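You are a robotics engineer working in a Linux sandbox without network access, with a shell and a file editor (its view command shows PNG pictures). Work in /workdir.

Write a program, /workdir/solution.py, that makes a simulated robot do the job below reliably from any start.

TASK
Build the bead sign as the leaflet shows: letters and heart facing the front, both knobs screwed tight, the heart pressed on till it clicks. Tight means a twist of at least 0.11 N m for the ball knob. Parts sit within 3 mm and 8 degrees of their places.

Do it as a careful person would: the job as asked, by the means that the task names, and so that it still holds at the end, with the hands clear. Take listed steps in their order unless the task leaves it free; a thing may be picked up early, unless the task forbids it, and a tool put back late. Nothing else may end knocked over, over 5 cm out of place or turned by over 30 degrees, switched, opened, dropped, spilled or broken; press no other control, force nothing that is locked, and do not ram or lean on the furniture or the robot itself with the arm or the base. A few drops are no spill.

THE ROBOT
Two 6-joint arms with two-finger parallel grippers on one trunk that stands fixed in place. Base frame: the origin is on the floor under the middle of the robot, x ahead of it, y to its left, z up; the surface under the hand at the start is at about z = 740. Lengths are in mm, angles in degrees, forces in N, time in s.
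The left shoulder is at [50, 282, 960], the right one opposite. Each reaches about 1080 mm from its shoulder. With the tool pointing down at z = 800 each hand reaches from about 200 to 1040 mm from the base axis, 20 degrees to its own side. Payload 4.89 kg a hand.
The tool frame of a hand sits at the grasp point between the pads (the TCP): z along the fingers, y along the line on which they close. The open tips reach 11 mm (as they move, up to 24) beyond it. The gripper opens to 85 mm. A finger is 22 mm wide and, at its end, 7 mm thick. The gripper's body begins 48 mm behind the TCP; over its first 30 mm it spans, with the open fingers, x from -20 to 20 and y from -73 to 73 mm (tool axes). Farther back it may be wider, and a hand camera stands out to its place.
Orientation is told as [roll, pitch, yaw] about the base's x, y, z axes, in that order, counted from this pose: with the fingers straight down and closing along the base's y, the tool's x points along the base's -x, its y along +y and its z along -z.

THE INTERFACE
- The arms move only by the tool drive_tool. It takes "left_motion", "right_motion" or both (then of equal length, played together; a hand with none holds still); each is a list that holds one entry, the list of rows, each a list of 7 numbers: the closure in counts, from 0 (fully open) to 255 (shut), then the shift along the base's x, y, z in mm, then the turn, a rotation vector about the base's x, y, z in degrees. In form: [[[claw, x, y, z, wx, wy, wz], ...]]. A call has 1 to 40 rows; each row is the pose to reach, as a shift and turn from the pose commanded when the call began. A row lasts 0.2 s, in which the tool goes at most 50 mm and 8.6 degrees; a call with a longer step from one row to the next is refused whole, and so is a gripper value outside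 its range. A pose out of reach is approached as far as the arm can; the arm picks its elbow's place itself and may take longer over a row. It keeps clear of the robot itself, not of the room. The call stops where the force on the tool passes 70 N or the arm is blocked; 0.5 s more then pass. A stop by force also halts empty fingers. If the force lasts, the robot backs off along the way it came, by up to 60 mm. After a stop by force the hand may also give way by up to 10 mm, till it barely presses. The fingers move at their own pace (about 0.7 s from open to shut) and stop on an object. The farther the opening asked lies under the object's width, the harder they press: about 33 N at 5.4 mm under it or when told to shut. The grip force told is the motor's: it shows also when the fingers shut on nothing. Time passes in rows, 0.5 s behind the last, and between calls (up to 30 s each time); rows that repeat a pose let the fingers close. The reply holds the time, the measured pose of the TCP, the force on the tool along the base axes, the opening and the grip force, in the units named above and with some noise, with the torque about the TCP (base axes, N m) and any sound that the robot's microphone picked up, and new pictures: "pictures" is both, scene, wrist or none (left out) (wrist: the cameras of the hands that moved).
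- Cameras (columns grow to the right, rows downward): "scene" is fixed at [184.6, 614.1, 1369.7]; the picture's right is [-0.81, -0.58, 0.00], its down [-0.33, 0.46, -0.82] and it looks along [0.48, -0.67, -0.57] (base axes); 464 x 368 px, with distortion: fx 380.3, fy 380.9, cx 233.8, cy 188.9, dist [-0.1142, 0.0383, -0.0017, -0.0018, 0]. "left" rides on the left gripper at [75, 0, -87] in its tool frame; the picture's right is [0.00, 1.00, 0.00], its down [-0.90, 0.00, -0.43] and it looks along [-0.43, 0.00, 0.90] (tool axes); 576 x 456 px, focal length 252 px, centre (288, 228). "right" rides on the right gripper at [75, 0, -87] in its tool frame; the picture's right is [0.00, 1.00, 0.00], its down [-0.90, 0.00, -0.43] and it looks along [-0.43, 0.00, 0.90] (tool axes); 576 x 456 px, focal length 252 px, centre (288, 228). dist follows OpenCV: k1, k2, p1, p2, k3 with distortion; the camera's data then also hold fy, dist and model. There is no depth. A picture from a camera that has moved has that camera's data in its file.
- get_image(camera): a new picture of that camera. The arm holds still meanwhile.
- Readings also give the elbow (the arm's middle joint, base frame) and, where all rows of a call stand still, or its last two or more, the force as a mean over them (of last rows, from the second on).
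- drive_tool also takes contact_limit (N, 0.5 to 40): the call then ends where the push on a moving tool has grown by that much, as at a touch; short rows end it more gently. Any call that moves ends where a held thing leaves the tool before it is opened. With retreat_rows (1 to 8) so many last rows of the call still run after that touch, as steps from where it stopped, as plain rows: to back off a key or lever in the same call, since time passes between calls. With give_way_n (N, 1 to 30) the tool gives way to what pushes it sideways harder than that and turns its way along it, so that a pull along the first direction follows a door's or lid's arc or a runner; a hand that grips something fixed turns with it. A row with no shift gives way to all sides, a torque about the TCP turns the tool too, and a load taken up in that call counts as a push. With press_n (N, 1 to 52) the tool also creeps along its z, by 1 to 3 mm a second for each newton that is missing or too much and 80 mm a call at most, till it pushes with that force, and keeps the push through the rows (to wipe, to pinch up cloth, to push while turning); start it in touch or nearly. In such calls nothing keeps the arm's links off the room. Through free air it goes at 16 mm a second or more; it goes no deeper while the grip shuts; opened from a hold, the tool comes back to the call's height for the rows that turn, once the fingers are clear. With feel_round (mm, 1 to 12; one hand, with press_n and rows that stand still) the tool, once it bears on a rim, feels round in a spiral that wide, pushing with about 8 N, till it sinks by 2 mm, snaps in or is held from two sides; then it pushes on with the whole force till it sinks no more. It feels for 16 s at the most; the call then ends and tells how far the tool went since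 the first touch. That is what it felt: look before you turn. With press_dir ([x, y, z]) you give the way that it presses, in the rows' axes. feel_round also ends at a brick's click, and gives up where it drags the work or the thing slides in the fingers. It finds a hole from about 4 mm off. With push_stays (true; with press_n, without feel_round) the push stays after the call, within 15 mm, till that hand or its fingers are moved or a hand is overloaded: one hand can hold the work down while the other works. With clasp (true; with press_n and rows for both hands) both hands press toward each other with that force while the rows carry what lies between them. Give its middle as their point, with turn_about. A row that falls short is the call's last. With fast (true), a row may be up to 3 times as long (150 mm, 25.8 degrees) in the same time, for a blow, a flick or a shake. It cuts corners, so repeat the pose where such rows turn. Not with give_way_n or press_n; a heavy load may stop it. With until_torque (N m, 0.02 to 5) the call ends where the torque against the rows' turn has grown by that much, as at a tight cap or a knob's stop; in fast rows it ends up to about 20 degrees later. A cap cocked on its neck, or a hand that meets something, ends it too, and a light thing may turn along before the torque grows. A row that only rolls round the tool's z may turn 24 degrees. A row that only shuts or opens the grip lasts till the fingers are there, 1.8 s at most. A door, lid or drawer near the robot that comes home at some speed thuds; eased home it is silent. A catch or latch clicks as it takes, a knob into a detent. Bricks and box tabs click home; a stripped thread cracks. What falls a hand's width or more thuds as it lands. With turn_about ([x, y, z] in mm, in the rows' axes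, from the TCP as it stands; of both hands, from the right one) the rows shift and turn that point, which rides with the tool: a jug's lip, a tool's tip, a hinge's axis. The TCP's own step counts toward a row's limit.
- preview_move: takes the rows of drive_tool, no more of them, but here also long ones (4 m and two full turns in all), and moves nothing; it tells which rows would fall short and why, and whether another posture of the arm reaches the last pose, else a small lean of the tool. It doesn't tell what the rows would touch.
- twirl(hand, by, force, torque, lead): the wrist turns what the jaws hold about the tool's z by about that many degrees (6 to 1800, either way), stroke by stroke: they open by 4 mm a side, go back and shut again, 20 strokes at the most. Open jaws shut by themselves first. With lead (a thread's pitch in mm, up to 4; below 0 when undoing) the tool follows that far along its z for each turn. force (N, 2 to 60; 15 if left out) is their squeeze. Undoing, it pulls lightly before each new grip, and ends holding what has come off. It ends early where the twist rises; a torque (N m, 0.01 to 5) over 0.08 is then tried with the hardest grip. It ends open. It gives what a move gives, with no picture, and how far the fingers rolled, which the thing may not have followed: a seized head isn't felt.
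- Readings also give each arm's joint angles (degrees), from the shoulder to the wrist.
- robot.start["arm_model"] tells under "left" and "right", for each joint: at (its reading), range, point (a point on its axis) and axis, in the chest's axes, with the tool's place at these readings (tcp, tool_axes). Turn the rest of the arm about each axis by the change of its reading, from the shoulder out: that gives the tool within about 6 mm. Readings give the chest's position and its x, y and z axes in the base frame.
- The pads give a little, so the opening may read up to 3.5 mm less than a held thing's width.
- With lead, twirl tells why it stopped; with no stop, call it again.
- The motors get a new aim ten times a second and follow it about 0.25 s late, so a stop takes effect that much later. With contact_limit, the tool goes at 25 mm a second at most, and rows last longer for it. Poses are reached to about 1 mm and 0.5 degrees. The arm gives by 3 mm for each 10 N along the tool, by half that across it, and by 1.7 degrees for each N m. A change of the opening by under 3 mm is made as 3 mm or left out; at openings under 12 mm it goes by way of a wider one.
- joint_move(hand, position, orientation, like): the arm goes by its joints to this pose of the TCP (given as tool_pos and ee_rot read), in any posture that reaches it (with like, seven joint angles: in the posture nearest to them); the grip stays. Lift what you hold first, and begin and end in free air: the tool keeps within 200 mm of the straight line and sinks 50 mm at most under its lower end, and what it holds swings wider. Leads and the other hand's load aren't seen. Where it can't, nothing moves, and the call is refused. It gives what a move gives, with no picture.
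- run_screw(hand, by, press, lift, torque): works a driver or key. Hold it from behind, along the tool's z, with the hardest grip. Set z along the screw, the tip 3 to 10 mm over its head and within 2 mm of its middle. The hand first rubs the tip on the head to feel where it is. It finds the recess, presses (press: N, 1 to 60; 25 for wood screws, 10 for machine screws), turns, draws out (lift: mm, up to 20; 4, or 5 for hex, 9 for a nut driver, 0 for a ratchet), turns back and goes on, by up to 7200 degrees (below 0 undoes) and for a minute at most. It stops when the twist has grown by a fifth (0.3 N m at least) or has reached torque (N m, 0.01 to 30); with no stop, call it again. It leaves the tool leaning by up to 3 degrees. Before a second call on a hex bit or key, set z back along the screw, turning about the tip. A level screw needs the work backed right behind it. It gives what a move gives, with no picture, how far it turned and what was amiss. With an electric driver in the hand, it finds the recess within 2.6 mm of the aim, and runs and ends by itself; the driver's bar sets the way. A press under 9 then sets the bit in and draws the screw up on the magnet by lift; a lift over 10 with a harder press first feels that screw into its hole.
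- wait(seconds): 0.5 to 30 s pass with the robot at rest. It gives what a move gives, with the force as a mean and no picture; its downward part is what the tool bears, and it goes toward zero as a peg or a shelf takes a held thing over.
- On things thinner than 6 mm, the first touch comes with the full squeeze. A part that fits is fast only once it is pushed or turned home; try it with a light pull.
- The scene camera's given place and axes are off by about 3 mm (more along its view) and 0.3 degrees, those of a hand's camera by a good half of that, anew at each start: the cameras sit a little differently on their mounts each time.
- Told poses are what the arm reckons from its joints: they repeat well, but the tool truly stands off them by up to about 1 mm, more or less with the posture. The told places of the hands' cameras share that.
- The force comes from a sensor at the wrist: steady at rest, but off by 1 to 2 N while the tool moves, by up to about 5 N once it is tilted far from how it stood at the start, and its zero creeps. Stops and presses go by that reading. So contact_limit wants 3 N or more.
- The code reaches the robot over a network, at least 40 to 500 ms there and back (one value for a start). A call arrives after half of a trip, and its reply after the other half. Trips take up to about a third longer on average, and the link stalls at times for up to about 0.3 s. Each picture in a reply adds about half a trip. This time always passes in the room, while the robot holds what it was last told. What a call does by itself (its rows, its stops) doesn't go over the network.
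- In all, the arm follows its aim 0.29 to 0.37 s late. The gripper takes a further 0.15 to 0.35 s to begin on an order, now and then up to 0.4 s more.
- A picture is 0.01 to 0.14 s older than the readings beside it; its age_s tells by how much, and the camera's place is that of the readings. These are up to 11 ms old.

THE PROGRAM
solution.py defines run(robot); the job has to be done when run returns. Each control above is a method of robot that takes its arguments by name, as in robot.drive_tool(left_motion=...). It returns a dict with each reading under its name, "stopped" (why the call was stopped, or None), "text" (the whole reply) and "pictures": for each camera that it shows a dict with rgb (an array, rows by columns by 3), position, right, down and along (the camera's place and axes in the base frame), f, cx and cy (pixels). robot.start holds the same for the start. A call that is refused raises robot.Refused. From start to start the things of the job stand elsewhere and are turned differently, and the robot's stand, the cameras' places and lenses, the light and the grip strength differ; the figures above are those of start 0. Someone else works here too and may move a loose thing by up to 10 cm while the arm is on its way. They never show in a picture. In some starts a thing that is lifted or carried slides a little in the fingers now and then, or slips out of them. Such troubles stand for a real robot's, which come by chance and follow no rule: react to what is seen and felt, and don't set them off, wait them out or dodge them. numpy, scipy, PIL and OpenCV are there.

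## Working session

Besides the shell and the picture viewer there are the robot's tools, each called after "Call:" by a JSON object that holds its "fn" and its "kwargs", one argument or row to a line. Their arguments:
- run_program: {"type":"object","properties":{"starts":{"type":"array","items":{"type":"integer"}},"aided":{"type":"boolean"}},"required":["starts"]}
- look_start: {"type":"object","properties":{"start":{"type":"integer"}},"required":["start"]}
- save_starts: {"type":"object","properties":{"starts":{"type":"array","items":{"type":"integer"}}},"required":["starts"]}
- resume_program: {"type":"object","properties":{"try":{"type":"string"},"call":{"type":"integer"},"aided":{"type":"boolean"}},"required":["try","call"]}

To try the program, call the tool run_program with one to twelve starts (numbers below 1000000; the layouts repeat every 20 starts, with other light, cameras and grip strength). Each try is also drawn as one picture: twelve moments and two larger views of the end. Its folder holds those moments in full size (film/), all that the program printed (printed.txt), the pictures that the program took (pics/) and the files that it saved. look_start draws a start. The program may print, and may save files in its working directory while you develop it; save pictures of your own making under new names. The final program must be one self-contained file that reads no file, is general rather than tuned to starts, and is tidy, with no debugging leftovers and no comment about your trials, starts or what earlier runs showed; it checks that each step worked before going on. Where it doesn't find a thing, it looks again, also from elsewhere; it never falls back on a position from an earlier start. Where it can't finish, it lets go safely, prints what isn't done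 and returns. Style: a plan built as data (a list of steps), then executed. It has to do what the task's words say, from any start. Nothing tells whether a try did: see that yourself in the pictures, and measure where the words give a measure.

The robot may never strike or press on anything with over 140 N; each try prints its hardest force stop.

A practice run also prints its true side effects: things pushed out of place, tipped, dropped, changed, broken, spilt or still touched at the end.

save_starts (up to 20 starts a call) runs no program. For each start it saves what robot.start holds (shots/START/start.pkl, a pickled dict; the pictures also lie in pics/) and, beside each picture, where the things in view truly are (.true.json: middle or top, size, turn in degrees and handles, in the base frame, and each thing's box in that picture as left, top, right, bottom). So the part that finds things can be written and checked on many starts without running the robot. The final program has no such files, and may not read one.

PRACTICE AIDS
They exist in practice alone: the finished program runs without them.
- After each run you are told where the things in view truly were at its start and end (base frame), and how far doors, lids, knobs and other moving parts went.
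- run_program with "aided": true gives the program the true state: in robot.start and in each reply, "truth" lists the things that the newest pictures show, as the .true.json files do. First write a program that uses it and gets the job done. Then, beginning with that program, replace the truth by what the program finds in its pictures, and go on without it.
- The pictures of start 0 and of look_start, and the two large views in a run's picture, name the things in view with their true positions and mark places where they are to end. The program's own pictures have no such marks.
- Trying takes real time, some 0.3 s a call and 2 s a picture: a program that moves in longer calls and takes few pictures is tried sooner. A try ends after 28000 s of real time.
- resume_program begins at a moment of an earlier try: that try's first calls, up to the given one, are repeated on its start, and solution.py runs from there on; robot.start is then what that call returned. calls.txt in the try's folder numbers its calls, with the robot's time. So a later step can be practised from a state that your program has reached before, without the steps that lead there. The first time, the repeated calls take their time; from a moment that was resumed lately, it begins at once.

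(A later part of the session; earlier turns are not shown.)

```bash
cd /workdir; cat src/c_job.py | sed -n 1,620p
```

```text
# ---------------------------------------------------------------- choosing grasps

STANDOFF = Pose([0, 0, -60])


@dataclass
class Move:
    """A way to carry a part: it is taken at pick and held at grip (tool frame) on its way to goal."""
    cost: float = math.inf
    hand: Hand = None
    pick: Pose = None
    grip: Pose = None
    goal: Pose = None
    width: float = 0.0


def alike(thing):
    """All poses that mean the same for a part."""
    spins = {BEAD: range(0, 360, 15), KNOB: range(0, 360, 15), RAIL: (0, 180), HEART: (0, 180)}
    flips = (0, 180) if thing.shape is BEAD or thing.kind == "O block" and thing.pose.tilt > 10 else (0,)
    return [Pose(thing.pose.p, thing.pose.R @ turn([0, flip, 0]) @ turn([0, 0, spin]))
            for flip in flips for spin in spins.get(thing.shape, (0,))]


def turned_like(thing, pose):
    """Of the poses with the same outline as a block's or the base's, the one nearest to another."""
    return min((thing.pose @ Pose([0, 0, 0], way) for way in WAYS[thing.shape]), key=lambda own: apart(own, pose)[1])


def grasps(shape, pose, axes, pitches):
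    """Tool poses and widths, with the fingers closing along those of the part's axes that are level."""
    past_peg = 22 if shape is RAIL and pose.tilt > 10 else 0
    for axis, sign, pitch in itertools.product(axes, (1, -1), pitches):
        closing, width = sign * pose.R[:, axis], shape.widths[axis]
        if abs(closing[2]) < (0.7 if past_peg else 0.1):
            R = facing(bearing(closing) - 90, pitch)
            aside = np.clip(-10 * R[2, 0], -5, 5)     # toward the pads' lower corner
            depth = (pose.p[2] - TABLE - 2.5 - (11 - abs(aside)) * abs(R[2, 0])) / -R[2, 2]
            yield Pose(pose.p - R @ (aside + past_peg, 0, tip_reach(width) - min(shape.bite, depth)), R), width


def approach_opening(width):
    return round(width + 16)


# ---------------------------------------------------------------- what stands where

SURVEY = [("right", 540, -260), ("right", 760, -260), ("right", 760, -60), ("right", 580, -40),
          ("left", 560, 200), ("left", 740, 200)]
SURVEY_HEIGHT = 1060

# How likely a tap ends so, by how far hole and tip are apart.
NEARLY_IN, ON_THE_RIM = ((0.3, 0.7, 1.3, 2.2), (0.1, 1, 1, 0.03)), ((0.3, 0.7, 1.2, 1.6), (0.02, 0.1, 0.8, 1))


class Bench:
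    """The two hands and what they have seen."""

    def __init__(self, robot):
        self.robot = robot
        self.hands = {side: Hand(robot, side) for side in ("left", "right")}
        self.room = Room()
        self.base = None
        self.loose = []     # parts on the table
        self.built = []     # parts on the base, posed in its frame
        self.begun = None   # the latest step whose part has been over the base
        self.outlooks = []  # poses from which sides were looked at
        self.heart_home = False
        self.chance = np.random.default_rng(0)

    def mounted(self):
        return [self.base.pose(solid) for thing in self.built for solid in thing.solids()]

    def solids(self, without=None):
        solids = [solid for thing in self.loose if thing is not without for solid in thing.solids()]
        if self.base and self.base is not without:
            solids += self.base.solids() + [self.base.pose(rod) for rod in RODS] + self.mounted()
        return solids

    def space(self, without=None):
        return Space(self.room, self.solids(without))

    def send_home(self, hand):
        if apart(hand.aim, hand.home)[0] > 20:
            hand.overfly(hand.home)

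    def make_way_for(self, hand):
        for other in self.hands.values():
            if other is not hand:
                self.send_home(other)

    def bring(self, hand, tool):
        self.make_way_for(hand)
        hand.travel(tool, self.space())

    # ---- looking

    def look(self, hand):
        """Takes a picture and brings the list of loose parts up to date."""
        view = hand.picture()
        hidden = view.paint(self.mounted() + hand.load())
        for new in detect(view):
            if new.shape is BASE:
                self.enter_base(new, hand.load())
            elif not view.lookup(hidden, view.project(new.pose.p)):
                self.enter(new)
        for thing in list(self.loose):
            if thing.view is not view and not view.lookup(hidden, view.project(thing.pose.p)):
                self.recheck(thing, view)
        for thing in self.loose:
            near = np.linalg.norm(thing.pose.p - view.eye.p) < 240
            if thing.view is view and thing.shape in WAYS and (near or thing.shape is BLOCK and not thing.read):
                screens = [Screen(solid) for solid in self.solids(thing) + hand.load()]
                (read_sides if thing.shape is BLOCK else read_round)(view, thing, screens)
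        if self.base and not self.base.read:
            read_sides(view, self.base, [Screen(solid) for solid in self.solids(self.base)])
        return view

    def enter_base(self, new, load):
        if not self.base:
            self.base = new
        elif np.linalg.norm(new.pose.p - self.base.pose.p) > 8 or abs(wrap(new.pose.yaw - self.base.pose.yaw, 180)) > 4:
            self.refit_base(new.view, [turned_like(new, self.base.pose)], load)

    def refit_base(self, view, guesses, load):
        """Once it is known, the base counts as moved only if its edges clearly say so."""
        def agreement(pose, slack, spans):
            parts = [pose(solid) for thing in self.built for solid in thing.solids()]
            return fit([view], "base", pose, slack, spans, screens=parts + load)

        _, before = agreement(self.base.pose, (0.7, 0.7, 0.4, 0.03, 0.03, 0.3), (2, 2))
        bar = max(0.65, before + 0.2)
        for guess in guesses:
            if bar < 1:
                pose, agreeing = agreement(guess, ON_TABLE, (8, 5, 3, 2, 2))
                if agreeing > bar:
                    self.base.pose, bar = pose, agreeing

    def enter(self, new):
        self.loose = [old for old in self.loose if old.kind == new.kind or apart(old.pose, new.pose)[0] > 14]
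        same = [thing for thing in self.loose if thing.kind == new.kind]
        for old in same:
            if np.linalg.norm(old.pose.p - new.pose.p) < 14:
                if new.shape is BLOCK:
                    new.pose = turned_like(new, old.pose)
                    if apart(new.pose, old.pose)[1] > 12:
                        old.read, old.ways = False, None
                elif not new.shape.period:
                    new.pose = new.shape.resting(new.pose.p, old.pose.R)
                old.pose, old.score, old.view = new.pose, new.score, new.view
                return
        self.loose.append(new)
        self.room.carve(new.view, new.solids())
        missing = KINDS[new.kind][2] - sum(thing.kind == new.kind for thing in self.built)
        if len(same) >= missing:
            self.forget(min(same + [new], key=lambda thing: (thing.view is new.view, thing.score)))

    def forget(self, thing):
        self.loose = [other for other in self.loose if other is not thing]

    def recheck(self, thing, view):
        """For a part that wasn't made out where it is believed to be."""
        core = thing.pose(0.5 * thing.shape.points)
        if view.share(core, "table") > 0.6:
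            self.forget(thing)
        elif view.share(core, KINDS[thing.kind][1]) > 0.6:
            guesses = [thing.pose]
            if thing.shape is RAIL:
                guesses = [RAIL.resting(thing.pose.p, turn([0, 0, thing.pose.yaw + spin]) @ stance)
                           for stance in STANCES[RAIL] for spin in (0, 180)]
            fits = [fit([view], thing.kind, guess, ON_TABLE, screens=self.solids(thing)) for guess in guesses]
            pose, agreeing = max(fits, key=lambda fitted: fitted[1] - 2 * oddness(view, Thing(thing.kind, fitted[0])))
            if agreeing > 0.55:
                thing.pose, thing.view = pose, view

    def sweep(self, enough, yaws):
        """Looks over the table from above until it has seen enough."""
        for yaw, (side, x, y) in itertools.product(yaws, SURVEY):
            if enough():
                return
            hand = self.hands[side]
            self.make_way_for(hand)
            hand.set_fingers(WIDE)
            hand.overfly(hand.within_reach(Pose([x, y, SURVEY_HEIGHT], facing(yaw, 10))))
            view = self.look(hand)
            self.room.carve(view, self.solids())

    def survey(self):
        self.sweep(lambda: False, (0,))
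        self.sweep(lambda: self.base, (60, -60))
        if not self.base:
            raise Setback("the base is not to be seen")

    def calibrate(self, side):
        """Learns how a hand's camera sits on its mount, from views all round the base."""
        if not self.base:
            self.survey()
        hand, views = self.hands[side], []
        self.make_way_for(hand)
        centre = hand.within_reach(Pose([*self.base.pose.p[:2], 1040], facing(0)))
        for yaw, z in ((-135, 1040), (-90, 965), (-30, 1040), (30, 965), (90, 1040), (135, 965)):
            self.bring(hand, Pose([*centre.p[:2], z], facing(hand.heading(centre) + yaw)))
            views.append(self.look(hand))
        pose, agreeing = fit(views, "base", self.base.pose, ON_TABLE, (8, 5, 3, 2, 2, 2), calibrate=True)
        if agreeing < 0.6:
            hand.camera.mount, self.base = CAMERA_MOUNT, None
            raise Setback("the pictures of the base disagree")
        self.base.pose = pose

    def face(self, point, sides, depth, screens):
        """Brings a camera before one of the sides of something: one that is easy to see, and not as before."""
        space, screens, looks = self.space(), [Screen(solid) for solid in screens], []
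        for side, hand, askew, pitch, height in itertools.product(
                sides, self.hands.values(), (0, -30, 30), (-25, -10), (120, 180)):
            middle = point + depth * side
            tool = Pose(middle + height * UP, facing(bearing(-side) + askew, pitch))
            cost = hand.strain(tool, WIDE, space) + hand.effort(tool) + abs(askew) / 30 + pitch / 10 + height / 100
            corners = middle + np.array([15 * (i * np.cross(side, UP) + j * UP) for i in (-1, 1) for j in (-1, 1)])
            cost += 5 * any(screen.hides(tool(CAMERA_MOUNT.p), corners).any() for screen in screens)
            cost += sum(2 * np.less(apart(tool, old), (70, 50)).all() for old in self.outlooks[-8:])
            looks.append((cost + self.chance.random(), hand, tool))
        cost, hand, tool = min(looks, key=lambda look: look[0])
        if math.isinf(cost):
            raise Setback("no camera can be brought there")
        self.outlooks.append(tool)
        hand.set_fingers(WIDE)
        self.bring(hand, tool)
        return hand

    def read(self, thing):
        """Looks at one more side of a part; tells whether it was made out."""
        point, depth = np.array([*thing.pose.p[:2], TABLE + 20]), 45 if thing.shape is BASE else 21
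        return self.look(self.face(point, telling_sides(thing), depth, self.solids(thing))) is thing.view

    def read_base(self):
        for _ in range(6):
            if self.base.read:
                return
            self.read(self.base)
        raise Setback("the hearts on the base are not to be seen")

    def find(self, kind):
        def candidates():
            return [thing for thing in self.loose if thing.kind == kind]

        self.sweep(candidates, (0, 60, -60))
        if not candidates():
            raise Setback(f"no {kind} is to be seen")
        return min(candidates(), key=lambda thing: np.linalg.norm(thing.pose.p - self.base.pose.p))

    # ---- fetching

    def best_move(self, thing, goals, around, at_goal, headroom, steepest, axes=(1,)):
        """The least awkward way to take a part to one of the goals, each of which has a cost of its own."""
        best, rail = Move(), thing.shape is RAIL
        pitches = range(-50, 51, 10) if steepest > 10 and not rail else (0,)
        for hand, pose in itertools.product(self.hands.values(), alike(thing)):
            for pick, width in grasps(thing.shape, pose, axes, pitches):
                grip, opening, cost = pick.inverse() @ pose, approach_opening(width), None
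                for goal, extra in goals:
                    place = goal @ grip.inverse()
                    if lean(place) > steepest or abs(place.R[2, 1]) > 0.1 and not rail:
                        continue
                    if cost is None:
                        cost = hand.effort(pick) + lean(pick) / 15 + (lean(pick) / 30) ** 2 + max(
                            hand.strain(tool, opening, around) for tool in (pick, pick @ STANDOFF))
                    if cost + extra < best.cost:
                        total = cost + extra + (lean(place) / 45) ** 2 + max(
                            hand.strain(tool, opening, at_goal) for tool in (place, place.shifted(headroom * UP)))
                        if total < best.cost:
                            best = Move(total, hand, pick, grip, goal, width)
        return best

    def free_spot(self, space, shape, aside=0):
        """Finds a place well inside the table, in easy reach and far from everything.

        Returns a function that gives the pose of a part just above it, by its yaw and the way it lies.
        """
        x, y = np.meshgrid(GRID_X, GRID_Y, indexing="ij")
        size = np.linalg.norm(shape.points[:, :2], axis=1).max()
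        inland = CELL * cv2.distanceTransform((self.room.height == 0).astype(np.uint8), cv2.DIST_L2, 5)
        room = np.minimum(space.distance[0] - size, 65) + np.minimum(space.distance[4], 150) / 3
        away = np.hypot(x - 560, y - aside)
        worth = (room + 3 * np.minimum(inland - size, 55) - away / 8 - np.maximum(away - 270, 0)
                 + 6 * self.chance.random(x.shape))
        xy = x.flat[worth.argmax()], y.flat[worth.argmax()]
        return lambda yaw, R: shape.resting(xy, turn([0, 0, yaw]) @ R).shifted(6 * UP)

    def choose(self, thing, step):
        """The move that takes a part to its seat, or else to a place where it is better to take.

        A part that has tipped over is stood up there, if need be in several goes.
        """
        shape, seat = thing.shape, self.base.pose @ step.seat
        around, bare = self.space(thing), Space(self.room)

        def direct(part):
            return self.best_move(part, [(seat, 0)], around, bare, step.hover, 75 if shape is HEART else 5)

        def relay(part, goals):
            return self.best_move(part, goals, around, around, 60, 55, shape.widths)

        def priced(ways, onward):
            goals = [spot(yaw, R) for yaw in range(0, 360, 45) for R in ways]
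            return [(goal, 3 + min(onward(Thing(thing.kind, goal.shifted(-6 * UP))).cost, 30)) for goal in goals]

        move = direct(thing)
        if move.cost < 8:
            return move, True
        spot = self.free_spot(around, shape)
        standing = priced([UPRIGHT] + [HEART_LYING] * (shape is HEART), direct)
< truncated lines 314-322 >
...            extra = 10 if around.gaps(thing.pose.p[None], 0.0)[0] < 40 else 60
                options.append(relay(Thing(thing.kind, Pose(thing.pose.p)), [(goal, extra) for goal, _ in standing]))
        best = min(options, key=lambda option: option.cost)
        if math.isinf(best.cost):
            raise Setback(f"the {thing.kind} is out of reach")
        return best, best is move

    def grasp(self, thing, move):
        hand = move.hand
        hand.set_fingers(approach_opening(move.width))
        if np.greater(apart(hand.aim, move.pick @ STANDOFF), (15, 16)).any():
            self.bring(hand, move.pick @ STANDOFF)
        hand.move(move.pick @ STANDOFF)
        self.forget(thing)
        if hand.feel(move.pick, 7) and apart(hand.pose, move.pick)[0] > 2.5:
            hand.rise(60)
            raise Setback(f"the fingers met something on their way to the {thing.kind}")
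        hand.set_fingers(0)
        if not -5 < hand.width - move.width < 2:
            hand.release()
            hand.rise(60)
            raise Setback(f"the fingers missed the {thing.kind}")
        hand.held = Thing(thing.kind, move.grip.shifted((0, 0, hand.pose.p[2] - move.pick.p[2])))
        hand.rise(55)

    def put_down(self, hand, goal):
        """Lets go only once the table is felt."""
        tool = goal @ hand.held.pose.inverse()
        self.bring(hand, tool.shifted(50 * UP))
        hand.move(tool.shifted(16 * UP))
        if not hand.feel(tool.shifted(-22 * UP), 3, 2):
            raise Setback(f"no table was felt under the {hand.held.kind}")
        thing = Thing(hand.held.kind, hand.held.shape.resting(goal.p, goal.R))
        if abs(tool.R[2, 1]) < 0.2:
            self.loose.append(thing)
        else:   # the lower finger needs room to open, and the part has yet to settle
            hand.rise(6)
        hand.release()
        hand.move(hand.aim @ STANDOFF)
        return thing

    def fetch(self, step):
        """Picks up a part for a step, from a fresh close look, and returns the hand that holds it."""
        for hand in self.hands.values():
            if hand.held and hand.held.kind == step.kind:
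                return hand
        view, side_looks, approaches = None, 0, 0
        for _ in range(40):
            thing = self.find(step.kind)
            fresh = view is not None and thing.view is view
            unclear = thing.shape is BLOCK or not thing.shape.period and fresh and side_looks < 3
            if unclear and not thing.read and telling_sides(thing):
                side_looks += 1
                if not self.read(thing) and side_looks % 3 == 0:
                    self.forget(thing)
                continue
            move, direct = self.choose(thing, step)
            hand, above = move.hand, move.pick @ STANDOFF
            if not fresh or approaches < 4 and np.greater(apart(hand.aim, above), (15, 16)).any():
                approaches += 1
                hand.set_fingers(approach_opening(move.width))
                self.bring(hand, above)
                view = self.look(hand)
                if thing.view is not view:
                    self.forget(thing)
                continue
            self.grasp(thing, move)
            if direct:
                return hand
            moved, side_looks, approaches = self.put_down(hand, move.goal), 0, 0
            if thing.shape is BLOCK and thing.read and max(thing.pose.tilt, move.goal.tilt) < 10:
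                moved.read, moved.ways = True, thing.ways
        raise Setback(f"the {step.kind} could not be picked up")

    # ---- mounting

    def sight_base(self, hand, view):
        """Fits the base anew; returns its pose as this picture has it. Few edges tell its place lengthwise."""
        pose, agreeing = fit([view], "base", self.base.pose, (0.15, 1.5, 0.2, 0.05, 0.05, 1), (3, 2.5, 2, 2),
                             screens=self.mounted() + hand.load(), axes=self.base.pose.R)
        if agreeing < 0.4:
            raise Setback("the base is not where it was")
        self.base.pose = BASE.resting(pose.p, turn([0, 0, pose.yaw]))
        return pose

    def sight_load(self, hand, view):
        """Measures how the held part sits; it may have slid or tipped in the fingers."""
        held, axes = hand.held, view.tool.R
        start = view.tool @ held.pose
        pose, agreeing = fit([view], held.kind, start, (2, 0.5, 0.25, 0.3, 0.5, 0.3), (4, 3, 2, 2), axes=axes)
        tip = 0.01 if held.shape is KNOB else 6
        slack, bar = (4, 2, 4, tip, tip, tip if held.shape.period else 0.01), agreeing + 0.1
        tilts = [(0, 0, 0)] + [(x, y, 0) for x in (-7, 7) for y in (-7, 7) if held.shape is not KNOB]
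        for drop, tilt in itertools.product((0, 5, 10), tilts) if bar < 1 else ():
            guess = Pose(start.p - drop * UP, turn(axes @ tilt) @ start.R)
            slid, score = fit([view], held.kind, guess, slack, (7, 5, 3, 2, 2), axes=axes)
            if score > max(bar, 0.7) and (abs((slid.p - start.p) @ axes[:, 2]) > 2.5 or apart(slid, start)[1] > 3.5):
                pose, agreeing, bar = slid, score, score
        if agreeing < 0.45 or held.shape is KNOB and apart(pose, start)[0] > 3:
            raise Setback(f"the {held.kind} sits askew in the fingers")
        held.pose = view.tool.inverse() @ pose

    def sight_crown(self, hand, view):
        """The base's pose as told by the rail, its peg and the knobs, seen from the side."""
        rail = Pose([0, 0, RAIL_LEVEL + RAIL.foot])
        pose, agreeing = fit([view], "crown", self.base.pose @ rail, (2, 2, 1.5, 0.1, 0.1, 0.7), screens=hand.load())
        if agreeing < 0.3:
            raise Setback("the rail is not where it was")
        return pose @ rail.inverse()

    def line_up(self, hand, step):
        """Measures the base and the held part in one picture; returns the part's seat."""
        shape = hand.held.shape
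        tool = self.base.pose @ step.seat @ hand.held.pose.inverse()
        aside = {RAIL: (0, -45 * np.sign(tool.R[0, 1]), 0), BLOCK: (-18, 0, 0)}.get(shape, (0, 0, 0))
        self.bring(hand, tool.shifted(step.hover * UP + tool.R @ aside))
        self.begun = step
        view = hand.picture()
        self.sight_load(hand, view)
        seat = (self.sight_crown if shape is HEART else self.sight_base)(hand, view) @ step.seat
        return Pose(seat(step.entry * UP) - step.entry * UP, (self.base.pose @ step.seat).R)

    def tap(self, hand, tool, entry, depth):
        """Lowers the held part gently from above a tip; returns how far it went on."""
        hand.move(tool.shifted((entry + 4) * UP))
        hand.feel(tool.shifted((entry - depth - 2.5) * UP), 4, 1.5)
        return tool.p[2] + entry - hand.pose.p[2]

    def engage(self, hand, seat, entry, depth):
        """Taps the held part on the tips below it, at the likeliest place each time, till it goes on by depth.

        Returns the tool's pose at the seat as found.
        """
        held = hand.held
        play = {BEAD: 1.4, HEART: 2.0}.get(held.shape, 1.0)
        holes = np.array([(x, 0, -held.shape.foot) for x in (ROD_X[::3] if held.shape is RAIL else [0])])
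        errors = play * self.chance.standard_t(4, (2000, 3)) * (0.7, 0.7, 0.2 if held.shape is RAIL else 0)
        errors[0] = 0
        guesses = [Pose(seat.p + (x, y, 0), turn([0, 0, twist]) @ seat.R) for x, y, twist in errors]
        spots = np.array([guess(holes)[:, :2] for guess in guesses])
        fits = np.linalg.norm(spots[:400, None] - spots, axis=3).max(axis=2) < 0.6 * play
        taps, best = [], 0
        for _ in range(14):
            tool = guesses[best] @ held.pose.inverse()
            sunk = self.tap(hand, tool, entry, depth)
            if sunk > depth:
                return tool
            miss = np.linalg.norm(spots - (hand.pose @ held.pose)(holes)[:, :2], axis=2).max(axis=1) / play
            taps.append((sunk, miss))
            rim = min(2, *(sunk for sunk, _ in taps))
            belief = np.prod([np.interp(miss, *(NEARLY_IN if sunk > rim + 1.2 else ON_THE_RIM)) for sunk, miss in taps], 0)
            best = (fits @ belief).argmax()
            hand.rise(sunk + 2)
        raise Setback(f"the {held.kind} would not go on")

    def is_on(self, hand, step):
        """Looks whether a part is in its place, and if so counts it as built."""
        part, seat = Thing(step.kind, step.seat), self.base.pose @ step.seat
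        self.built = [thing for thing in self.built if thing.pose is not step.seat]
        screens = self.mounted()
        self.built.append(part)
        view = self.look(hand)
        pose, agreeing = fit([view], step.kind, seat, (1, 1, 5, 0.3, 0.3, 5), screens=screens)
        coloured = view.share(pose(0.6 * part.shape.probes), KINDS[step.kind][1])
        if not (agreeing > 0.45 and coloured > 0.65 and apart(pose, seat)[0] < 9):
            self.built.remove(part)
        return part in self.built

    def check_on(self, hand, step):
        if not self.is_on(hand, step):
            raise Setback(f"the {step.kind} is not in its place")

    def came_on(self, step):
        """After a setback over the base: whether the part, which no hand holds any more, is on all the same."""
        if self.begun is not step or any(hand.held for hand in self.hands.values()):
            return False
        sides = [sign * self.base.pose.R @ FRONT for sign in (1, -1)]
        return any(self.is_on(self.face(self.base.pose(step.seat.p), sides, 21, ()), step) for _ in range(2))

    def reach_over(self, pose, spins, opening):
        """Brings the better placed hand, pointing down, above a pose; returns it with the tool's pose there."""
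        space = Space(self.room)
        ways = [(hand, Pose(pose.p, facing(pose.yaw + spin))) for hand in self.hands.values() for spin in spins]
        hand, tool = min(ways, key=lambda way: way[0].strain(way[1], opening, space) + way[0].effort(way[1]))
        self.bring(hand, tool.shifted(50 * UP))
        hand.set_fingers(opening)
        return hand, tool

    def thread(self, step):
        """Slides a bead, a block or the rail down its rods as far as the hand can follow."""
        if self.came_on(step):
            return
        hand = self.fetch(step)
        tool = self.engage(hand, self.line_up(hand, step), step.entry, 11)
        palm_clear = TABLE + step.tip - 43 - tool.p[2]
        end = tool.shifted(max(palm_clear, -1) * UP)
        for _ in range(5):
            if not hand.feel(end, 6) or hand.pose.p[2] < end.p[2] + 3.5:
                break
            end = end.shifted((hand.pose.p - end.p + 0.2 * hand.force) * (1, 1, 0))
        hand.release()
        hand.move(tool.shifted(step.hover * UP))
        self.check_on(hand, step)

    def start_knob(self, step):
        """A knob drops only a little onto its rod, and no picture shows whether it has rolled in the fingers.
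        So its underside is first felt on both sides of the hole.
        """
        hand = self.fetch(step)
        seat, knob, sunk = self.line_up(hand, step), hand.held, []
        for aside in (6, -6):
            sunk.append(self.tap(hand, seat @ knob.pose.inverse() @ Pose([0, aside, 0]), step.entry, 3))
            hand.rise(6)
        roll = bearing((12, sunk[0] - sunk[1]))
        if abs(roll) > 5:
            knob.pose = Pose(knob.pose.p, turn([np.clip(roll, -10, 10), 0, 0]) @ knob.pose.R)
            hand.rise(30)
            self.set_aside(hand)
            raise Setback("the knob had rolled in the fingers")
        return hand, self.engage(hand, seat, step.entry - np.mean(sunk), 1.3)

    def screw_on(self, step):
        """Turns a knob till it is tight; takes it off again if it binds too soon."""
        if self.came_on(step):
            above = self.base.pose @ step.seat @ Pose((tip_reach(KNOB.width) - KNOB.bite + 3) * UP)
            hand, tool = self.reach_over(above, range(0, 360, 30), approach_opening(KNOB.width))
            hand.feel(tool, 6)
        else:
            hand, tool = self.start_knob(step)
        knob, turned, stop = hand.held, 0.0, ""
        while turned < 3600 and not stop:
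            more, stop = hand.twirl(1440, KNOB_TORQUE)
            turned += more if stop else max(more, 360)
            hand.move(Pose([*tool.p[:2], hand.aim.p[2]], facing(hand.aim.yaw + 180)))
        bound = knob and "twist" in stop and turned < 1200
        if bound:
            hand.twirl(-turned - 360, 2 * KNOB_TORQUE)
            hand.set_fingers(0)
            if not hand.feel(hand.aim.shifted(10 * UP), 4, 1):
                hand.held = knob
                raise Setback("the knob ran on askew")
        hand.set_fingers(approach_opening(KNOB.width))
        hand.rise(40)
        if bound or "torque" not in stop:
            raise Setback(f"the knob did not come tight: {stop}")
        self.check_on(hand, step)

    def set_on(self, step):
        """Sets the heart on its peg. A hard push would slide the fingers down its lobes, and pull it off."""
        if self.came_on(step):
            return
        hand = self.fetch(step)
        seat, hand.heard = self.line_up(hand, step), ""
        tool = self.engage(hand, seat, step.entry, 8)
        if not hand.clicked():
            hand.feel(tool.shifted(-2 * UP), 6, 0.7)
        self.heart_home = hand.clicked()
        hand.release()
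        hand.move(hand.aim @ STANDOFF)
        self.check_on(hand, step)

    def press_home(self, step):
        """Presses on the heart from above, a finger on each lobe, harder and harder till it clicks."""
        if self.heart_home:
            return
        hand, tool = self.reach_over(self.base.pose @ step.seat @ Pose((14 + tip_reach(17)) * UP), (0, 180), 17)
        hand.move(tool.shifted(8 * UP))
        hand.heard = ""
        if hand.feel(tool.shifted(-4 * UP), 3, 1.5):
            for force in (15, 25, 38, 52):
                if not hand.clicked():
                    hand.drive([hand.aim] * 5, press_n=force)
        self.heart_home = hand.clicked()
        hand.rise(50)
        if not self.heart_home:
            raise Setback("the heart did not click")

    def clear_hands(self):
        for hand in self.hands.values():
            self.send_home(hand)

    # ---- after a setback

    def set_aside(self, hand):
        """Puts a held part back on the table, the way up that it lay."""
        shape, now = hand.held.shape, hand.aim @ hand.held.pose
        space = self.space()
        spot = self.free_spot(space, shape, 180 * hand.outward)
        ways = [max(WAYS[BLOCK], key=lambda way: way[2] @ now.R[2])]
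        if shape in STANCES:
            ways = [stance @ turn([0, 0, spin]) for stance in STANCES[shape][:3] for spin in (0, 180)]

        def cost(goal):
            tool = goal @ hand.held.pose.inverse()
            return hand.strain(tool, approach_opening(hand.width), space) + hand.effort(tool) + lean(tool) / 30

        self.put_down(hand, min((spot(yaw, R) for yaw in range(0, 360, 20) for R in ways), key=cost))

    def recover(self, attempt):
```

```bash
cd /workdir; sed -n 312,325p src/c_job.py; echo ......; sed -n 618,730p src/c_job.py; cat src/b_hand.py; cat dev/build.py; awk 'length>120 {print FILENAME": "FNR}' src/*.py
```

```text
        spot = self.free_spot(around, shape)
        standing = priced([UPRIGHT] + [HEART_LYING] * (shape is HEART), direct)
        options = [move, relay(thing, standing)]
        if shape is RAIL and thing.pose.tilt > 10:      # it is rolled part of the way, and falls the rest
            rolled = turn([thing.pose.tilt - 45, 0, 0])
            options.append(relay(thing, [(spot(yaw, rolled).shifted(12 * UP), 0) for yaw in range(0, 360, 30)]))
        if options[1].cost > 14 and shape in WAYS and thing.pose.tilt > 10:
            ways = [thing.pose.R, turn([0, 90, 0]), turn([-90, 0, 0])]
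            options.append(relay(thing, priced(ways, lambda part: relay(part, standing))))
            if not shape.period:    # any grip will do to get a round part out into the open
                extra = 10 if around.gaps(thing.pose.p[None], 0.0)[0] < 40 else 60
                options.append(relay(Thing(thing.kind, Pose(thing.pose.p)), [(goal, extra) for goal, _ in standing]))
        best = min(options, key=lambda option: option.cost)
        if math.isinf(best.cost):
......
        self.put_down(hand, min((spot(yaw, R) for yaw in range(0, 360, 20) for R in ways), key=cost))

    def recover(self, attempt):
        """Backs the hands off, and looks where a lost part has gone and whether the base has moved."""
        for hand in self.hands.values():
            if hand.aim.p[2] < TABLE + 240:
                with contextlib.suppress(Setback):
                    hand.rise(TABLE + 240 - hand.aim.p[2])
        for hand in self.hands.values():
            if hand.held and attempt % 2 == 0:
                self.set_aside(hand)
        hand = max(self.hands.values(), key=lambda hand: apart(hand.aim, hand.home)[0])
        if not hand.held:
            hand.set_fingers(WIDE)
            self.look(hand)
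        if self.base:
            self.bring(hand, hand.within_reach(Pose([*self.base.pose.p[:2], SURVEY_HEIGHT], facing(0, 10))))
            nudges = itertools.product((0, -12, 12), (0, -15, 15, -30, 30), (0, -6, 6, -12, 12))
            guesses = [self.base.pose @ Pose([x, y, 0], turn([0, 0, yaw])) for x, y, yaw in nudges]
            self.refit_base(self.look(hand), guesses, hand.load())

    def let_go(self):
        """Puts down what is held and takes the hands away, as far as that can be done."""
        for hand in self.hands.values():
            for _ in range(3):
                with contextlib.suppress(Setback, self.robot.Refused):
                    if hand.held:
                        self.set_aside(hand)
                    self.send_home(hand)


# ---------------------------------------------------------------- the plan

@dataclass
class Seat:
    """A part's place on the base: its underside at (x, 0, z), on a rod or peg that ends at tip."""
    kind: str
    x: float
    z: float
    tip: float
    yaw: float = 0.0

    def seat(self):
        return Pose([self.x, 0, self.z + KINDS[self.kind][0].foot], turn([0, 0, self.yaw]))

    @property
    def entry(self):
        """How far above its seat the part meets the tip."""
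        return self.tip - self.z

    @property
    def hover(self):
        return max(ROD_TOP) + 25 - self.z


def row(kinds, z):
    return [(Bench.thread, Seat(kind, x, z, tip)) for kind, x, tip in zip(kinds, ROD_X, ROD_TOP)]


HEART_SEAT = Seat("heart", 0, TOP_LEVEL, TOP_LEVEL + PEG_HEIGHT, 90)

PLAN = [
    (Bench.survey,),
    (Bench.calibrate, "left"),
    (Bench.calibrate, "right"),
    (Bench.read_base,),
    *row(("red bead", "beige bead", "beige bead", "red bead"), BASE_HEIGHT),
    *row(("L block", "O block", "V block", "E block"), BASE_HEIGHT + BEAD_HEIGHT),
    *row(("pink bead", "white bead", "white bead", "pink bead"), BASE_HEIGHT + BEAD_HEIGHT + BLOCK_SIZE),
    (Bench.thread, Seat("rail", 0, RAIL_LEVEL, ROD_TOP[0])),
    (Bench.screw_on, Seat("knob", ROD_X[0], TOP_LEVEL, ROD_TOP[0])),
    (Bench.screw_on, Seat("knob", ROD_X[3], TOP_LEVEL, ROD_TOP[3])),
    (Bench.set_on, HEART_SEAT),
    (Bench.press_home, HEART_SEAT),
    (Bench.clear_hands,),
]


ATTEMPTS = 5


def carry_out(bench, action, *arguments):
    """Tries a step a few times; tells whether it worked."""
    for attempt in range(ATTEMPTS):
        try:
            if attempt:
                bench.recover(attempt)
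            action(bench, *arguments)
            return True
        except (Setback, bench.robot.Refused) as trouble:
            print(f"Setback: {trouble}")
    return False


def describe(action, *arguments):
    return " ".join([action.__name__.replace("_", " "), *(getattr(what, "kind", what) for what in arguments)])


def run(robot):
    bench = Bench(robot)
    for number, step in enumerate(PLAN):
        if not carry_out(bench, *step):
            bench.let_go()
            print("Not done:", "; ".join(describe(*rest) for rest in PLAN[number:]))
            return
    print("The sign is built.")


# ---------------------------------------------------------------- free space

CELL = 3.0
GRID_X, GRID_Y = np.arange(150, 1200, CELL), np.arange(-900, 750, CELL)
LEVELS = np.array([0.0, 12, 25, 40, 60, 80, 100, 125, 150, 180, 220, 270])


class Room:
    """Heights of all that isn't part of the kit. Space counts as taken until the table is seen through it."""

    def __init__(self):
        self.cells = np.dstack(np.meshgrid(GRID_X, GRID_Y, [TABLE], indexing="ij"))
        self.height = np.full(self.cells.shape[:2], np.inf)

    def carve(self, view, kit):
        for hue, region in (("table", True), ("blue", self.cells[..., 1] > 0)):
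            bare = cv2.morphologyEx((view.hues == HUE_INDEX[hue]).astype(np.uint8), cv2.MORPH_OPEN, np.ones((5, 5)))
            _, labels, stats, _ = cv2.connectedComponentsWithStats(bare)
            bare = (bare > 0) & (stats[labels, cv2.CC_STAT_AREA] > 1500)
            bare = (bare | (cv2.dilate(view.paint(kit), np.ones((11, 11))) > 0)) & (view.margin > 3)
            for level in LEVELS:
                todo = (self.height > level) & region
                clear = view.lookup(bare, view.project(self.cells[todo] + level * UP))
                self.height[todo] = np.where(clear, level, self.height[todo])

    def heights(self):
        """Nothing stands before the table, and what is tall on it (the leaflet) leans away."""
        free, x = self.height == 0, GRID_X[:, None]
        last_free = np.maximum.accumulate(np.where(free, x, -np.inf), axis=0)
        before = np.isinf(last_free) & free.any(axis=0) & (x < 550)
        return np.where(before, 0.0, np.minimum(self.height, 70 + 2.2 * (x - last_free)))


class Space:
    """For each level, the distance to the nearest thing that rises above it; below zero inside one."""

    def __init__(self, room, solids=()):
        tops = np.zeros(room.height.shape, np.float32)
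        for solid in sorted(solids, key=lambda solid: solid[:, 2].max()):
            corners = np.round((solid[:, 1::-1] - (GRID_Y[0], GRID_X[0])) / CELL * 8).astype(np.int32)
            cv2.fillConvexPoly(tops, cv2.convexHull(corners), float(solid[:, 2].max() - TABLE), shift=3)
        tops = np.maximum(tops, room.heights())
        masks = [(tops > level).astype(np.uint8) for level in LEVELS]
        self.distance = CELL * np.array([cv2.distanceTransform(1 - mask, cv2.DIST_L2, 5)
                                         - cv2.distanceTransform(mask, cv2.DIST_L2, 5) for mask in masks])

    def gaps(self, centres, radii):
        level = np.searchsorted(LEVELS, centres[:, 2] - radii - TABLE - 8, side="right") - 1
        i = np.clip(np.round((centres[:, 0] - GRID_X[0]) / CELL), 0, len(GRID_X) - 1).astype(int)
        j = np.clip(np.round((centres[:, 1] - GRID_Y[0]) / CELL), 0, len(GRID_Y) - 1).astype(int)
        return self.distance[np.maximum(level, 0), i, j] - radii


# ---------------------------------------------------------------- the arms

DOWN = np.diag([-1.0, 1.0, -1.0])
UPPER_ARM, FOREARM, ARM_OFFSET, WRIST_LINK, HAND_LENGTH = 425.0, 392.0, 134.0, 100.0, 242.0
FULL_REACH, FULL_ROLL, FULL_FOLD, WIDE = 810.0, 166.0, 0.76, 85.0


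class Setback(Exception):
    """Something went otherwise than meant."""


def facing(yaw, pitch=0.0, roll=0.0):
    return Rotation.from_euler("xyz", [roll, pitch, yaw], degrees=True).as_matrix() @ DOWN


def lean(tool):
    return angle_between(tool.R[:, 2], -UP)


def apart(a, b):
    """Distance and angle between two poses."""
    return np.linalg.norm(a.p - b.p), np.linalg.norm(turn_vector(a.R @ b.R.T))


@functools.cache
def gripper_balls(opening):
    """Balls (x, y, z, radius) that fill the fingers, and others for the body and the camera."""
    tip, half = tip_reach(opening), opening / 2
    fingers = [(x, side * (half + radius), tip - back, radius) for side in (-1, 1) for x in (-7.5, 0, 7.5)
               for back, radius in ((3.5, 3.5), (15, 6), (33, 7))]
    body = [(x, side * y, z, 12) for side in (-1, 1) for x in (-6, 6)
            for y, z in ((half + 4, tip - 54), (half + 22, tip - 56), (half / 3 + 45, -80))]
    body += [(0, 0, -72, 22), (0, 0, -105, 38), (0, 0, -160, 42), (72, -14, -104, 22), (72, 14, -104, 22)]
    return np.array(fingers, float), np.array(body, float)


class Hand:
    """One arm with its gripper and camera."""

    def __init__(self, robot, side):
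        self.robot, self.side = robot, side
        self.outward = 1 if side == "left" else -1
        self.shoulder = np.array([60.0, 420.0 * self.outward, 960.0])
        self.home = Pose([340, 340 * self.outward, 1060], facing(0))
        self.other_arm = self.skeleton(self.home) * (1, -1, 1)      # where it waits
        self.barred = []    # poses that turned out to be out of reach
        self.camera = Camera()
        self.held = None    # the part in the fingers, with its pose in the tool frame
        self.heard = ""
        self.note(robot.start)
        self.aim, self.opening = self.pose, round(self.width)

    def note(self, reply):
        roll, pitch, yaw = reply[f"{self.side}_ee_rot"]
        self.pose = Pose(reply[f"{self.side}_tool_pos"], facing(yaw, pitch, roll))
        self.width = reply[f"{self.side}_gripper_width"]
        self.force = np.array(reply[f"{self.side}_contact_force"])
        self.heard += str(reply.get("heard") or "")

    def load(self):
        return [self.pose(solid) for solid in self.held.solids()] if self.held else []

    # ---- what the arm can do

    def heading(self, tool):
        offset = tool.p - HAND_LENGTH * tool.R[:, 2] - self.shoulder
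        aside = math.asin(min(ARM_OFFSET / math.hypot(*offset[:2]), 1.0))
        return bearing(offset) + self.outward * math.degrees(aside)

    def posture(self, tool):
        """Points along the wrist and forearm, the arm's stretch, the last joint's angle,
        and how far the hand folds back toward the forearm."""
        heading = math.radians(self.heading(tool))
        across = np.array([-math.sin(heading), math.cos(heading), 0.0])
        link = unit(np.cross(across, tool.R[:, 2]))
        wrist = tool.p - HAND_LENGTH * tool.R[:, 2]
        corner = wrist + WRIST_LINK * link
        end = corner + self.outward * ARM_OFFSET * across
        stretch = np.linalg.norm(end - self.shoulder)
        along = (end - self.shoulder) / stretch
        foot = min((stretch ** 2 + UPPER_ARM ** 2 - FOREARM ** 2) / (2 * stretch), UPPER_ARM)
        elbow = self.shoulder + foot * along + math.sqrt(UPPER_ARM ** 2 - foot ** 2) * np.cross(along, across)
        points = np.array([wrist, corner, *np.linspace(end, elbow, 4)])
        return points, stretch, bearing(link @ tool.R), self.outward * across @ tool.R[:, 2]

    def skeleton(self, tool):
        return np.vstack([self.posture(tool)[0], tool([(0, 0, 0), (0, 0, -80), (0, 0, -160), (60, 0, -100)])])

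    def crowding(self, tool, opening, space):
        """Grows as the arm or its load nears an obstacle; about 10 at a touch."""
        fingers, body = gripper_balls(opening)
        skeleton = self.skeleton(tool)
        groups = [(tool(fingers[:, :3]), fingers[:, 3], 9), (tool(body[:, :3]), body[:, 3], 16),
                  (skeleton[:6], 55.0, 25)]
        to_other_arm = cdist(skeleton, self.other_arm).min() - 165
        if to_other_arm < 0 or min((centres[:, 2] - radii).min() for centres, radii, _ in groups) < TABLE + 1:
            return math.inf
        if self.held:
            groups.append(((tool @ self.held.pose)(self.held.shape.probes), 0.0, 12))
        gaps = [space.gaps(centres, radii).min() / wanted for centres, radii, wanted in groups]
        return sum(10 * max(1 - gap, 0) ** 2 for gap in [*gaps, to_other_arm / 45])

    def strain(self, tool, opening, space):
        """How awkward a pose is; infinite out of reach or where something is in the way."""
        _, stretch, roll, fold = self.posture(tool)
        if not 260 < stretch < FULL_REACH or abs(roll) > FULL_ROLL or fold > FULL_FOLD or lean(tool) > 80:
            return math.inf
        if any(np.less(apart(tool, pose), (90, 20)).all() for pose in self.barred):
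            return math.inf
        crowding = self.crowding(tool, opening, space)
        if crowding > 20:
            return math.inf
        return crowding + (max(stretch - 740, 0) / 50) ** 2 + (roll / 130) ** 2 + (max(fold - 0.6, 0) / 0.1) ** 2

    def effort(self, tool):
        """A small cost for being far from a pose."""
        distance, angle = apart(self.aim, tool)
        return distance / 1000 + min(angle, 60) / 150

    def within_reach(self, tool):
        while self.posture(tool)[1] > FULL_REACH - 4:
            tool = tool.shifted(4 * unit((self.shoulder - tool.p) * (1, 1, 0)))
        return tool

    def route(self, stops, step, swing=6.0):
        """Poses along straight legs between stops, never turning through the last joint's limit."""
        def angles(pose):
            roll, pitch, yaw = Rotation.from_matrix(pose.R @ DOWN).as_euler("xyz", degrees=True)
            heading = self.heading(pose)
            return np.array([heading + wrap(yaw - heading), pitch, roll])

        poses = []
        for start, end in zip(stops, stops[1:]):
            first, last = angles(start), angles(end)
            count = math.ceil(max(np.linalg.norm(end.p - start.p) / step, np.linalg.norm(last - first) / swing))
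            poses += [Pose(start.p + (end.p - start.p) * k / count, facing(*(first + (last - first) * k / count)))
                      for k in range(1, count + 1)]
        return poses or [stops[-1]]

    # ---- moving

    def motion(self, poses):
        rows, last = [], np.zeros(3)
        for pose in poses:
            short = turn_vector(pose.R @ self.aim.R.T)
            last = min((short, short - 360 * unit(short)), key=lambda vector: np.linalg.norm(vector - last))
            rows.append([float(v) for v in (255 * (1 - self.opening / WIDE), *(pose.p - self.aim.p), *last)])
        return {f"{self.side}_motion": [rows]}

    def reaches(self, stops):
        poses = self.route([self.aim, *stops], 120, 25)
        return "fall short" not in self.robot.preview_move(**self.motion(poses))["text"]

    def drive(self, poses, **options):
        """One call. Keeps track of the commanded pose, and notices a lost load."""
        reply, width = self.robot.drive_tool(**self.motion(poses), **options), self.width
        self.note(reply)
        aim = poses[-1]
        if reply["stopped"]:
            aim = min(self.route([self.aim, *poses], 0.3, 0.3), key=lambda pose: sum(apart(pose, self.pose)))
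        distance, angle = apart(self.pose, aim)
        trust = 1.0 if distance > 1.5 or angle > 1.0 else 0.15
        self.aim = Pose(aim.p + trust * (self.pose.p - aim.p), turn(trust * turn_vector(self.pose.R @ aim.R.T)) @ aim.R)
        if self.held and (self.width < width / 3 or "left the tool" in (reply["stopped"] or "")):
            kind, self.held = self.held.kind, None
            raise Setback(f"the {kind} slipped out of the fingers")
        return reply

    def move(self, *stops, step=35.0):
        poses = self.route([self.aim, *stops], step)
        for first in range(0, len(poses), 20):
            chunk = poses[first:first + 20]
            reply = self.drive(chunk + chunk[-1:])
            if reply["stopped"]:
                raise Setback(f"the {self.side} arm was stopped: {reply['stopped']}")
            if np.greater(apart(self.pose, chunk[-1]), (10, 6)).any():
                raise Setback(f"the {self.side} arm fell short")

    def feel(self, goal, limit, step=4.0):
        """Goes straight toward a pose until something pushes back; tells whether it did."""
        poses = self.route([self.aim, goal], max(step, apart(self.aim, goal)[0] / 38))
        return bool(self.drive(poses, contact_limit=limit)["stopped"])

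    def travel(self, goal, space):
        """Goes up, across and down to a pose by the least crowded of a few ways."""
        start, ways = self.aim, []
        for rise, back in itertools.product((0, 40, 80, 120, 170, 230), (0, 90, 180)):
            z = max(start.p[2], goal.p[2]) + rise
            if rise and z > 1130:
                break
            first, last = (self.within_reach(pose.shifted((z - pose.p[2]) * UP)) for pose in (start, goal))
            across = self.route([first, last], 20)
            stops = [first, across[len(across) // 2].shifted([-back, 0, 0]), last, goal]
            poses = self.route([start, *stops[:3]], 20, 12)[1:] or [last]
            worst = max(self.crowding(pose, self.opening, space) + 3 * (self.posture(pose)[1] > FULL_REACH)
                        for pose in poses)
            ways.append(((rise + back) / 60 + worst, stops))
        ways.sort(key=lambda way: way[0])
        for cost, stops in ways[:5]:
            if cost < ways[0][0] + 5 and self.reaches(stops):
                return self.move(*stops)
        self.barred.append(goal)
        raise Setback(f"the {self.side} arm has no way there")

    def overfly(self, goal):
        """Goes straight up to the height of a pose that is above everything, then across."""
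        self.rise(max(goal.p[2] - self.aim.p[2], 0), goal)

    def rise(self, height, *onward):
        self.move(self.within_reach(self.aim.shifted(height * UP)), *onward)

    def set_fingers(self, opening):
        if opening != self.opening:
            self.opening = opening
            self.drive([self.aim] * 3)

    def release(self):
        width, self.held = self.width, None
        self.set_fingers(min(round(width + 12), WIDE))

    def twirl(self, by, torque):
        """Turns a knob along its thread; returns how far, and why it stopped."""
        self.held = None
        reply = self.robot.twirl(hand=self.side, by=by, torque=torque, lead=math.copysign(THREAD_PITCH, by))
        self.note(reply)
        self.aim, self.opening = self.pose, round(self.width)
        return abs(reply.get("fingers rolled", 0.0)), reply["stopped"] or ""

    def clicked(self):
        return "snap" in self.heard or "click" in self.heard

    def picture(self):
        reply = self.drive([self.aim] * 2, pictures="wrist")
        return View(reply["pictures"][self.side], self.pose.p, self.width, self.camera)
"""build.py final | build.py [last=N] [run=DIR step=I] [extra=file]"""
import sys,glob,base64,zlib
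a=dict(x.split('=') for x in sys.argv[1:] if '=' in x)
s=''.join(open(f).read() for f in sorted(glob.glob('/workdir/src/?_*.py')))
if 'final' not in sys.argv:
    first,state,call=0,None,0
    if 'run' in a:
        first=int(a['step']); f=sorted(glob.glob(f"/workdir/runs/{a['run']}/state_{first:02d}_*.pkl"),key=lambda f:int(f[:-4].split('_')[-1]))[int(a.get('nth',0))]
        call=int(f[:-4].split('_')[-1]); state=base64.b64encode(zlib.compress(open(f,'rb').read())).decode(); print('resume',a['run'],'at call',call)
    if 'extra' in a: s+=open(a['extra']).read()
    s+=f"\n_FIRST,_LAST,_STATE,_CALL={first},{a.get('last')},{state!r},{call}\n"+open('/workdir/dev/hooks.py').read()
else:
    open('/workdir/solution.py','w').write(s)
open('/workdir/solution.py','w').write(s); open('/workdir/dev/sol.py','w').write(''.join(open(f).read() for f in sorted(glob.glob('/workdir/src/?_*.py'))))
compile(s,'solution.py','exec'); print('ok',s.count('\n'))
src/a_vision.py: 422
src/c_job.py: 472
```

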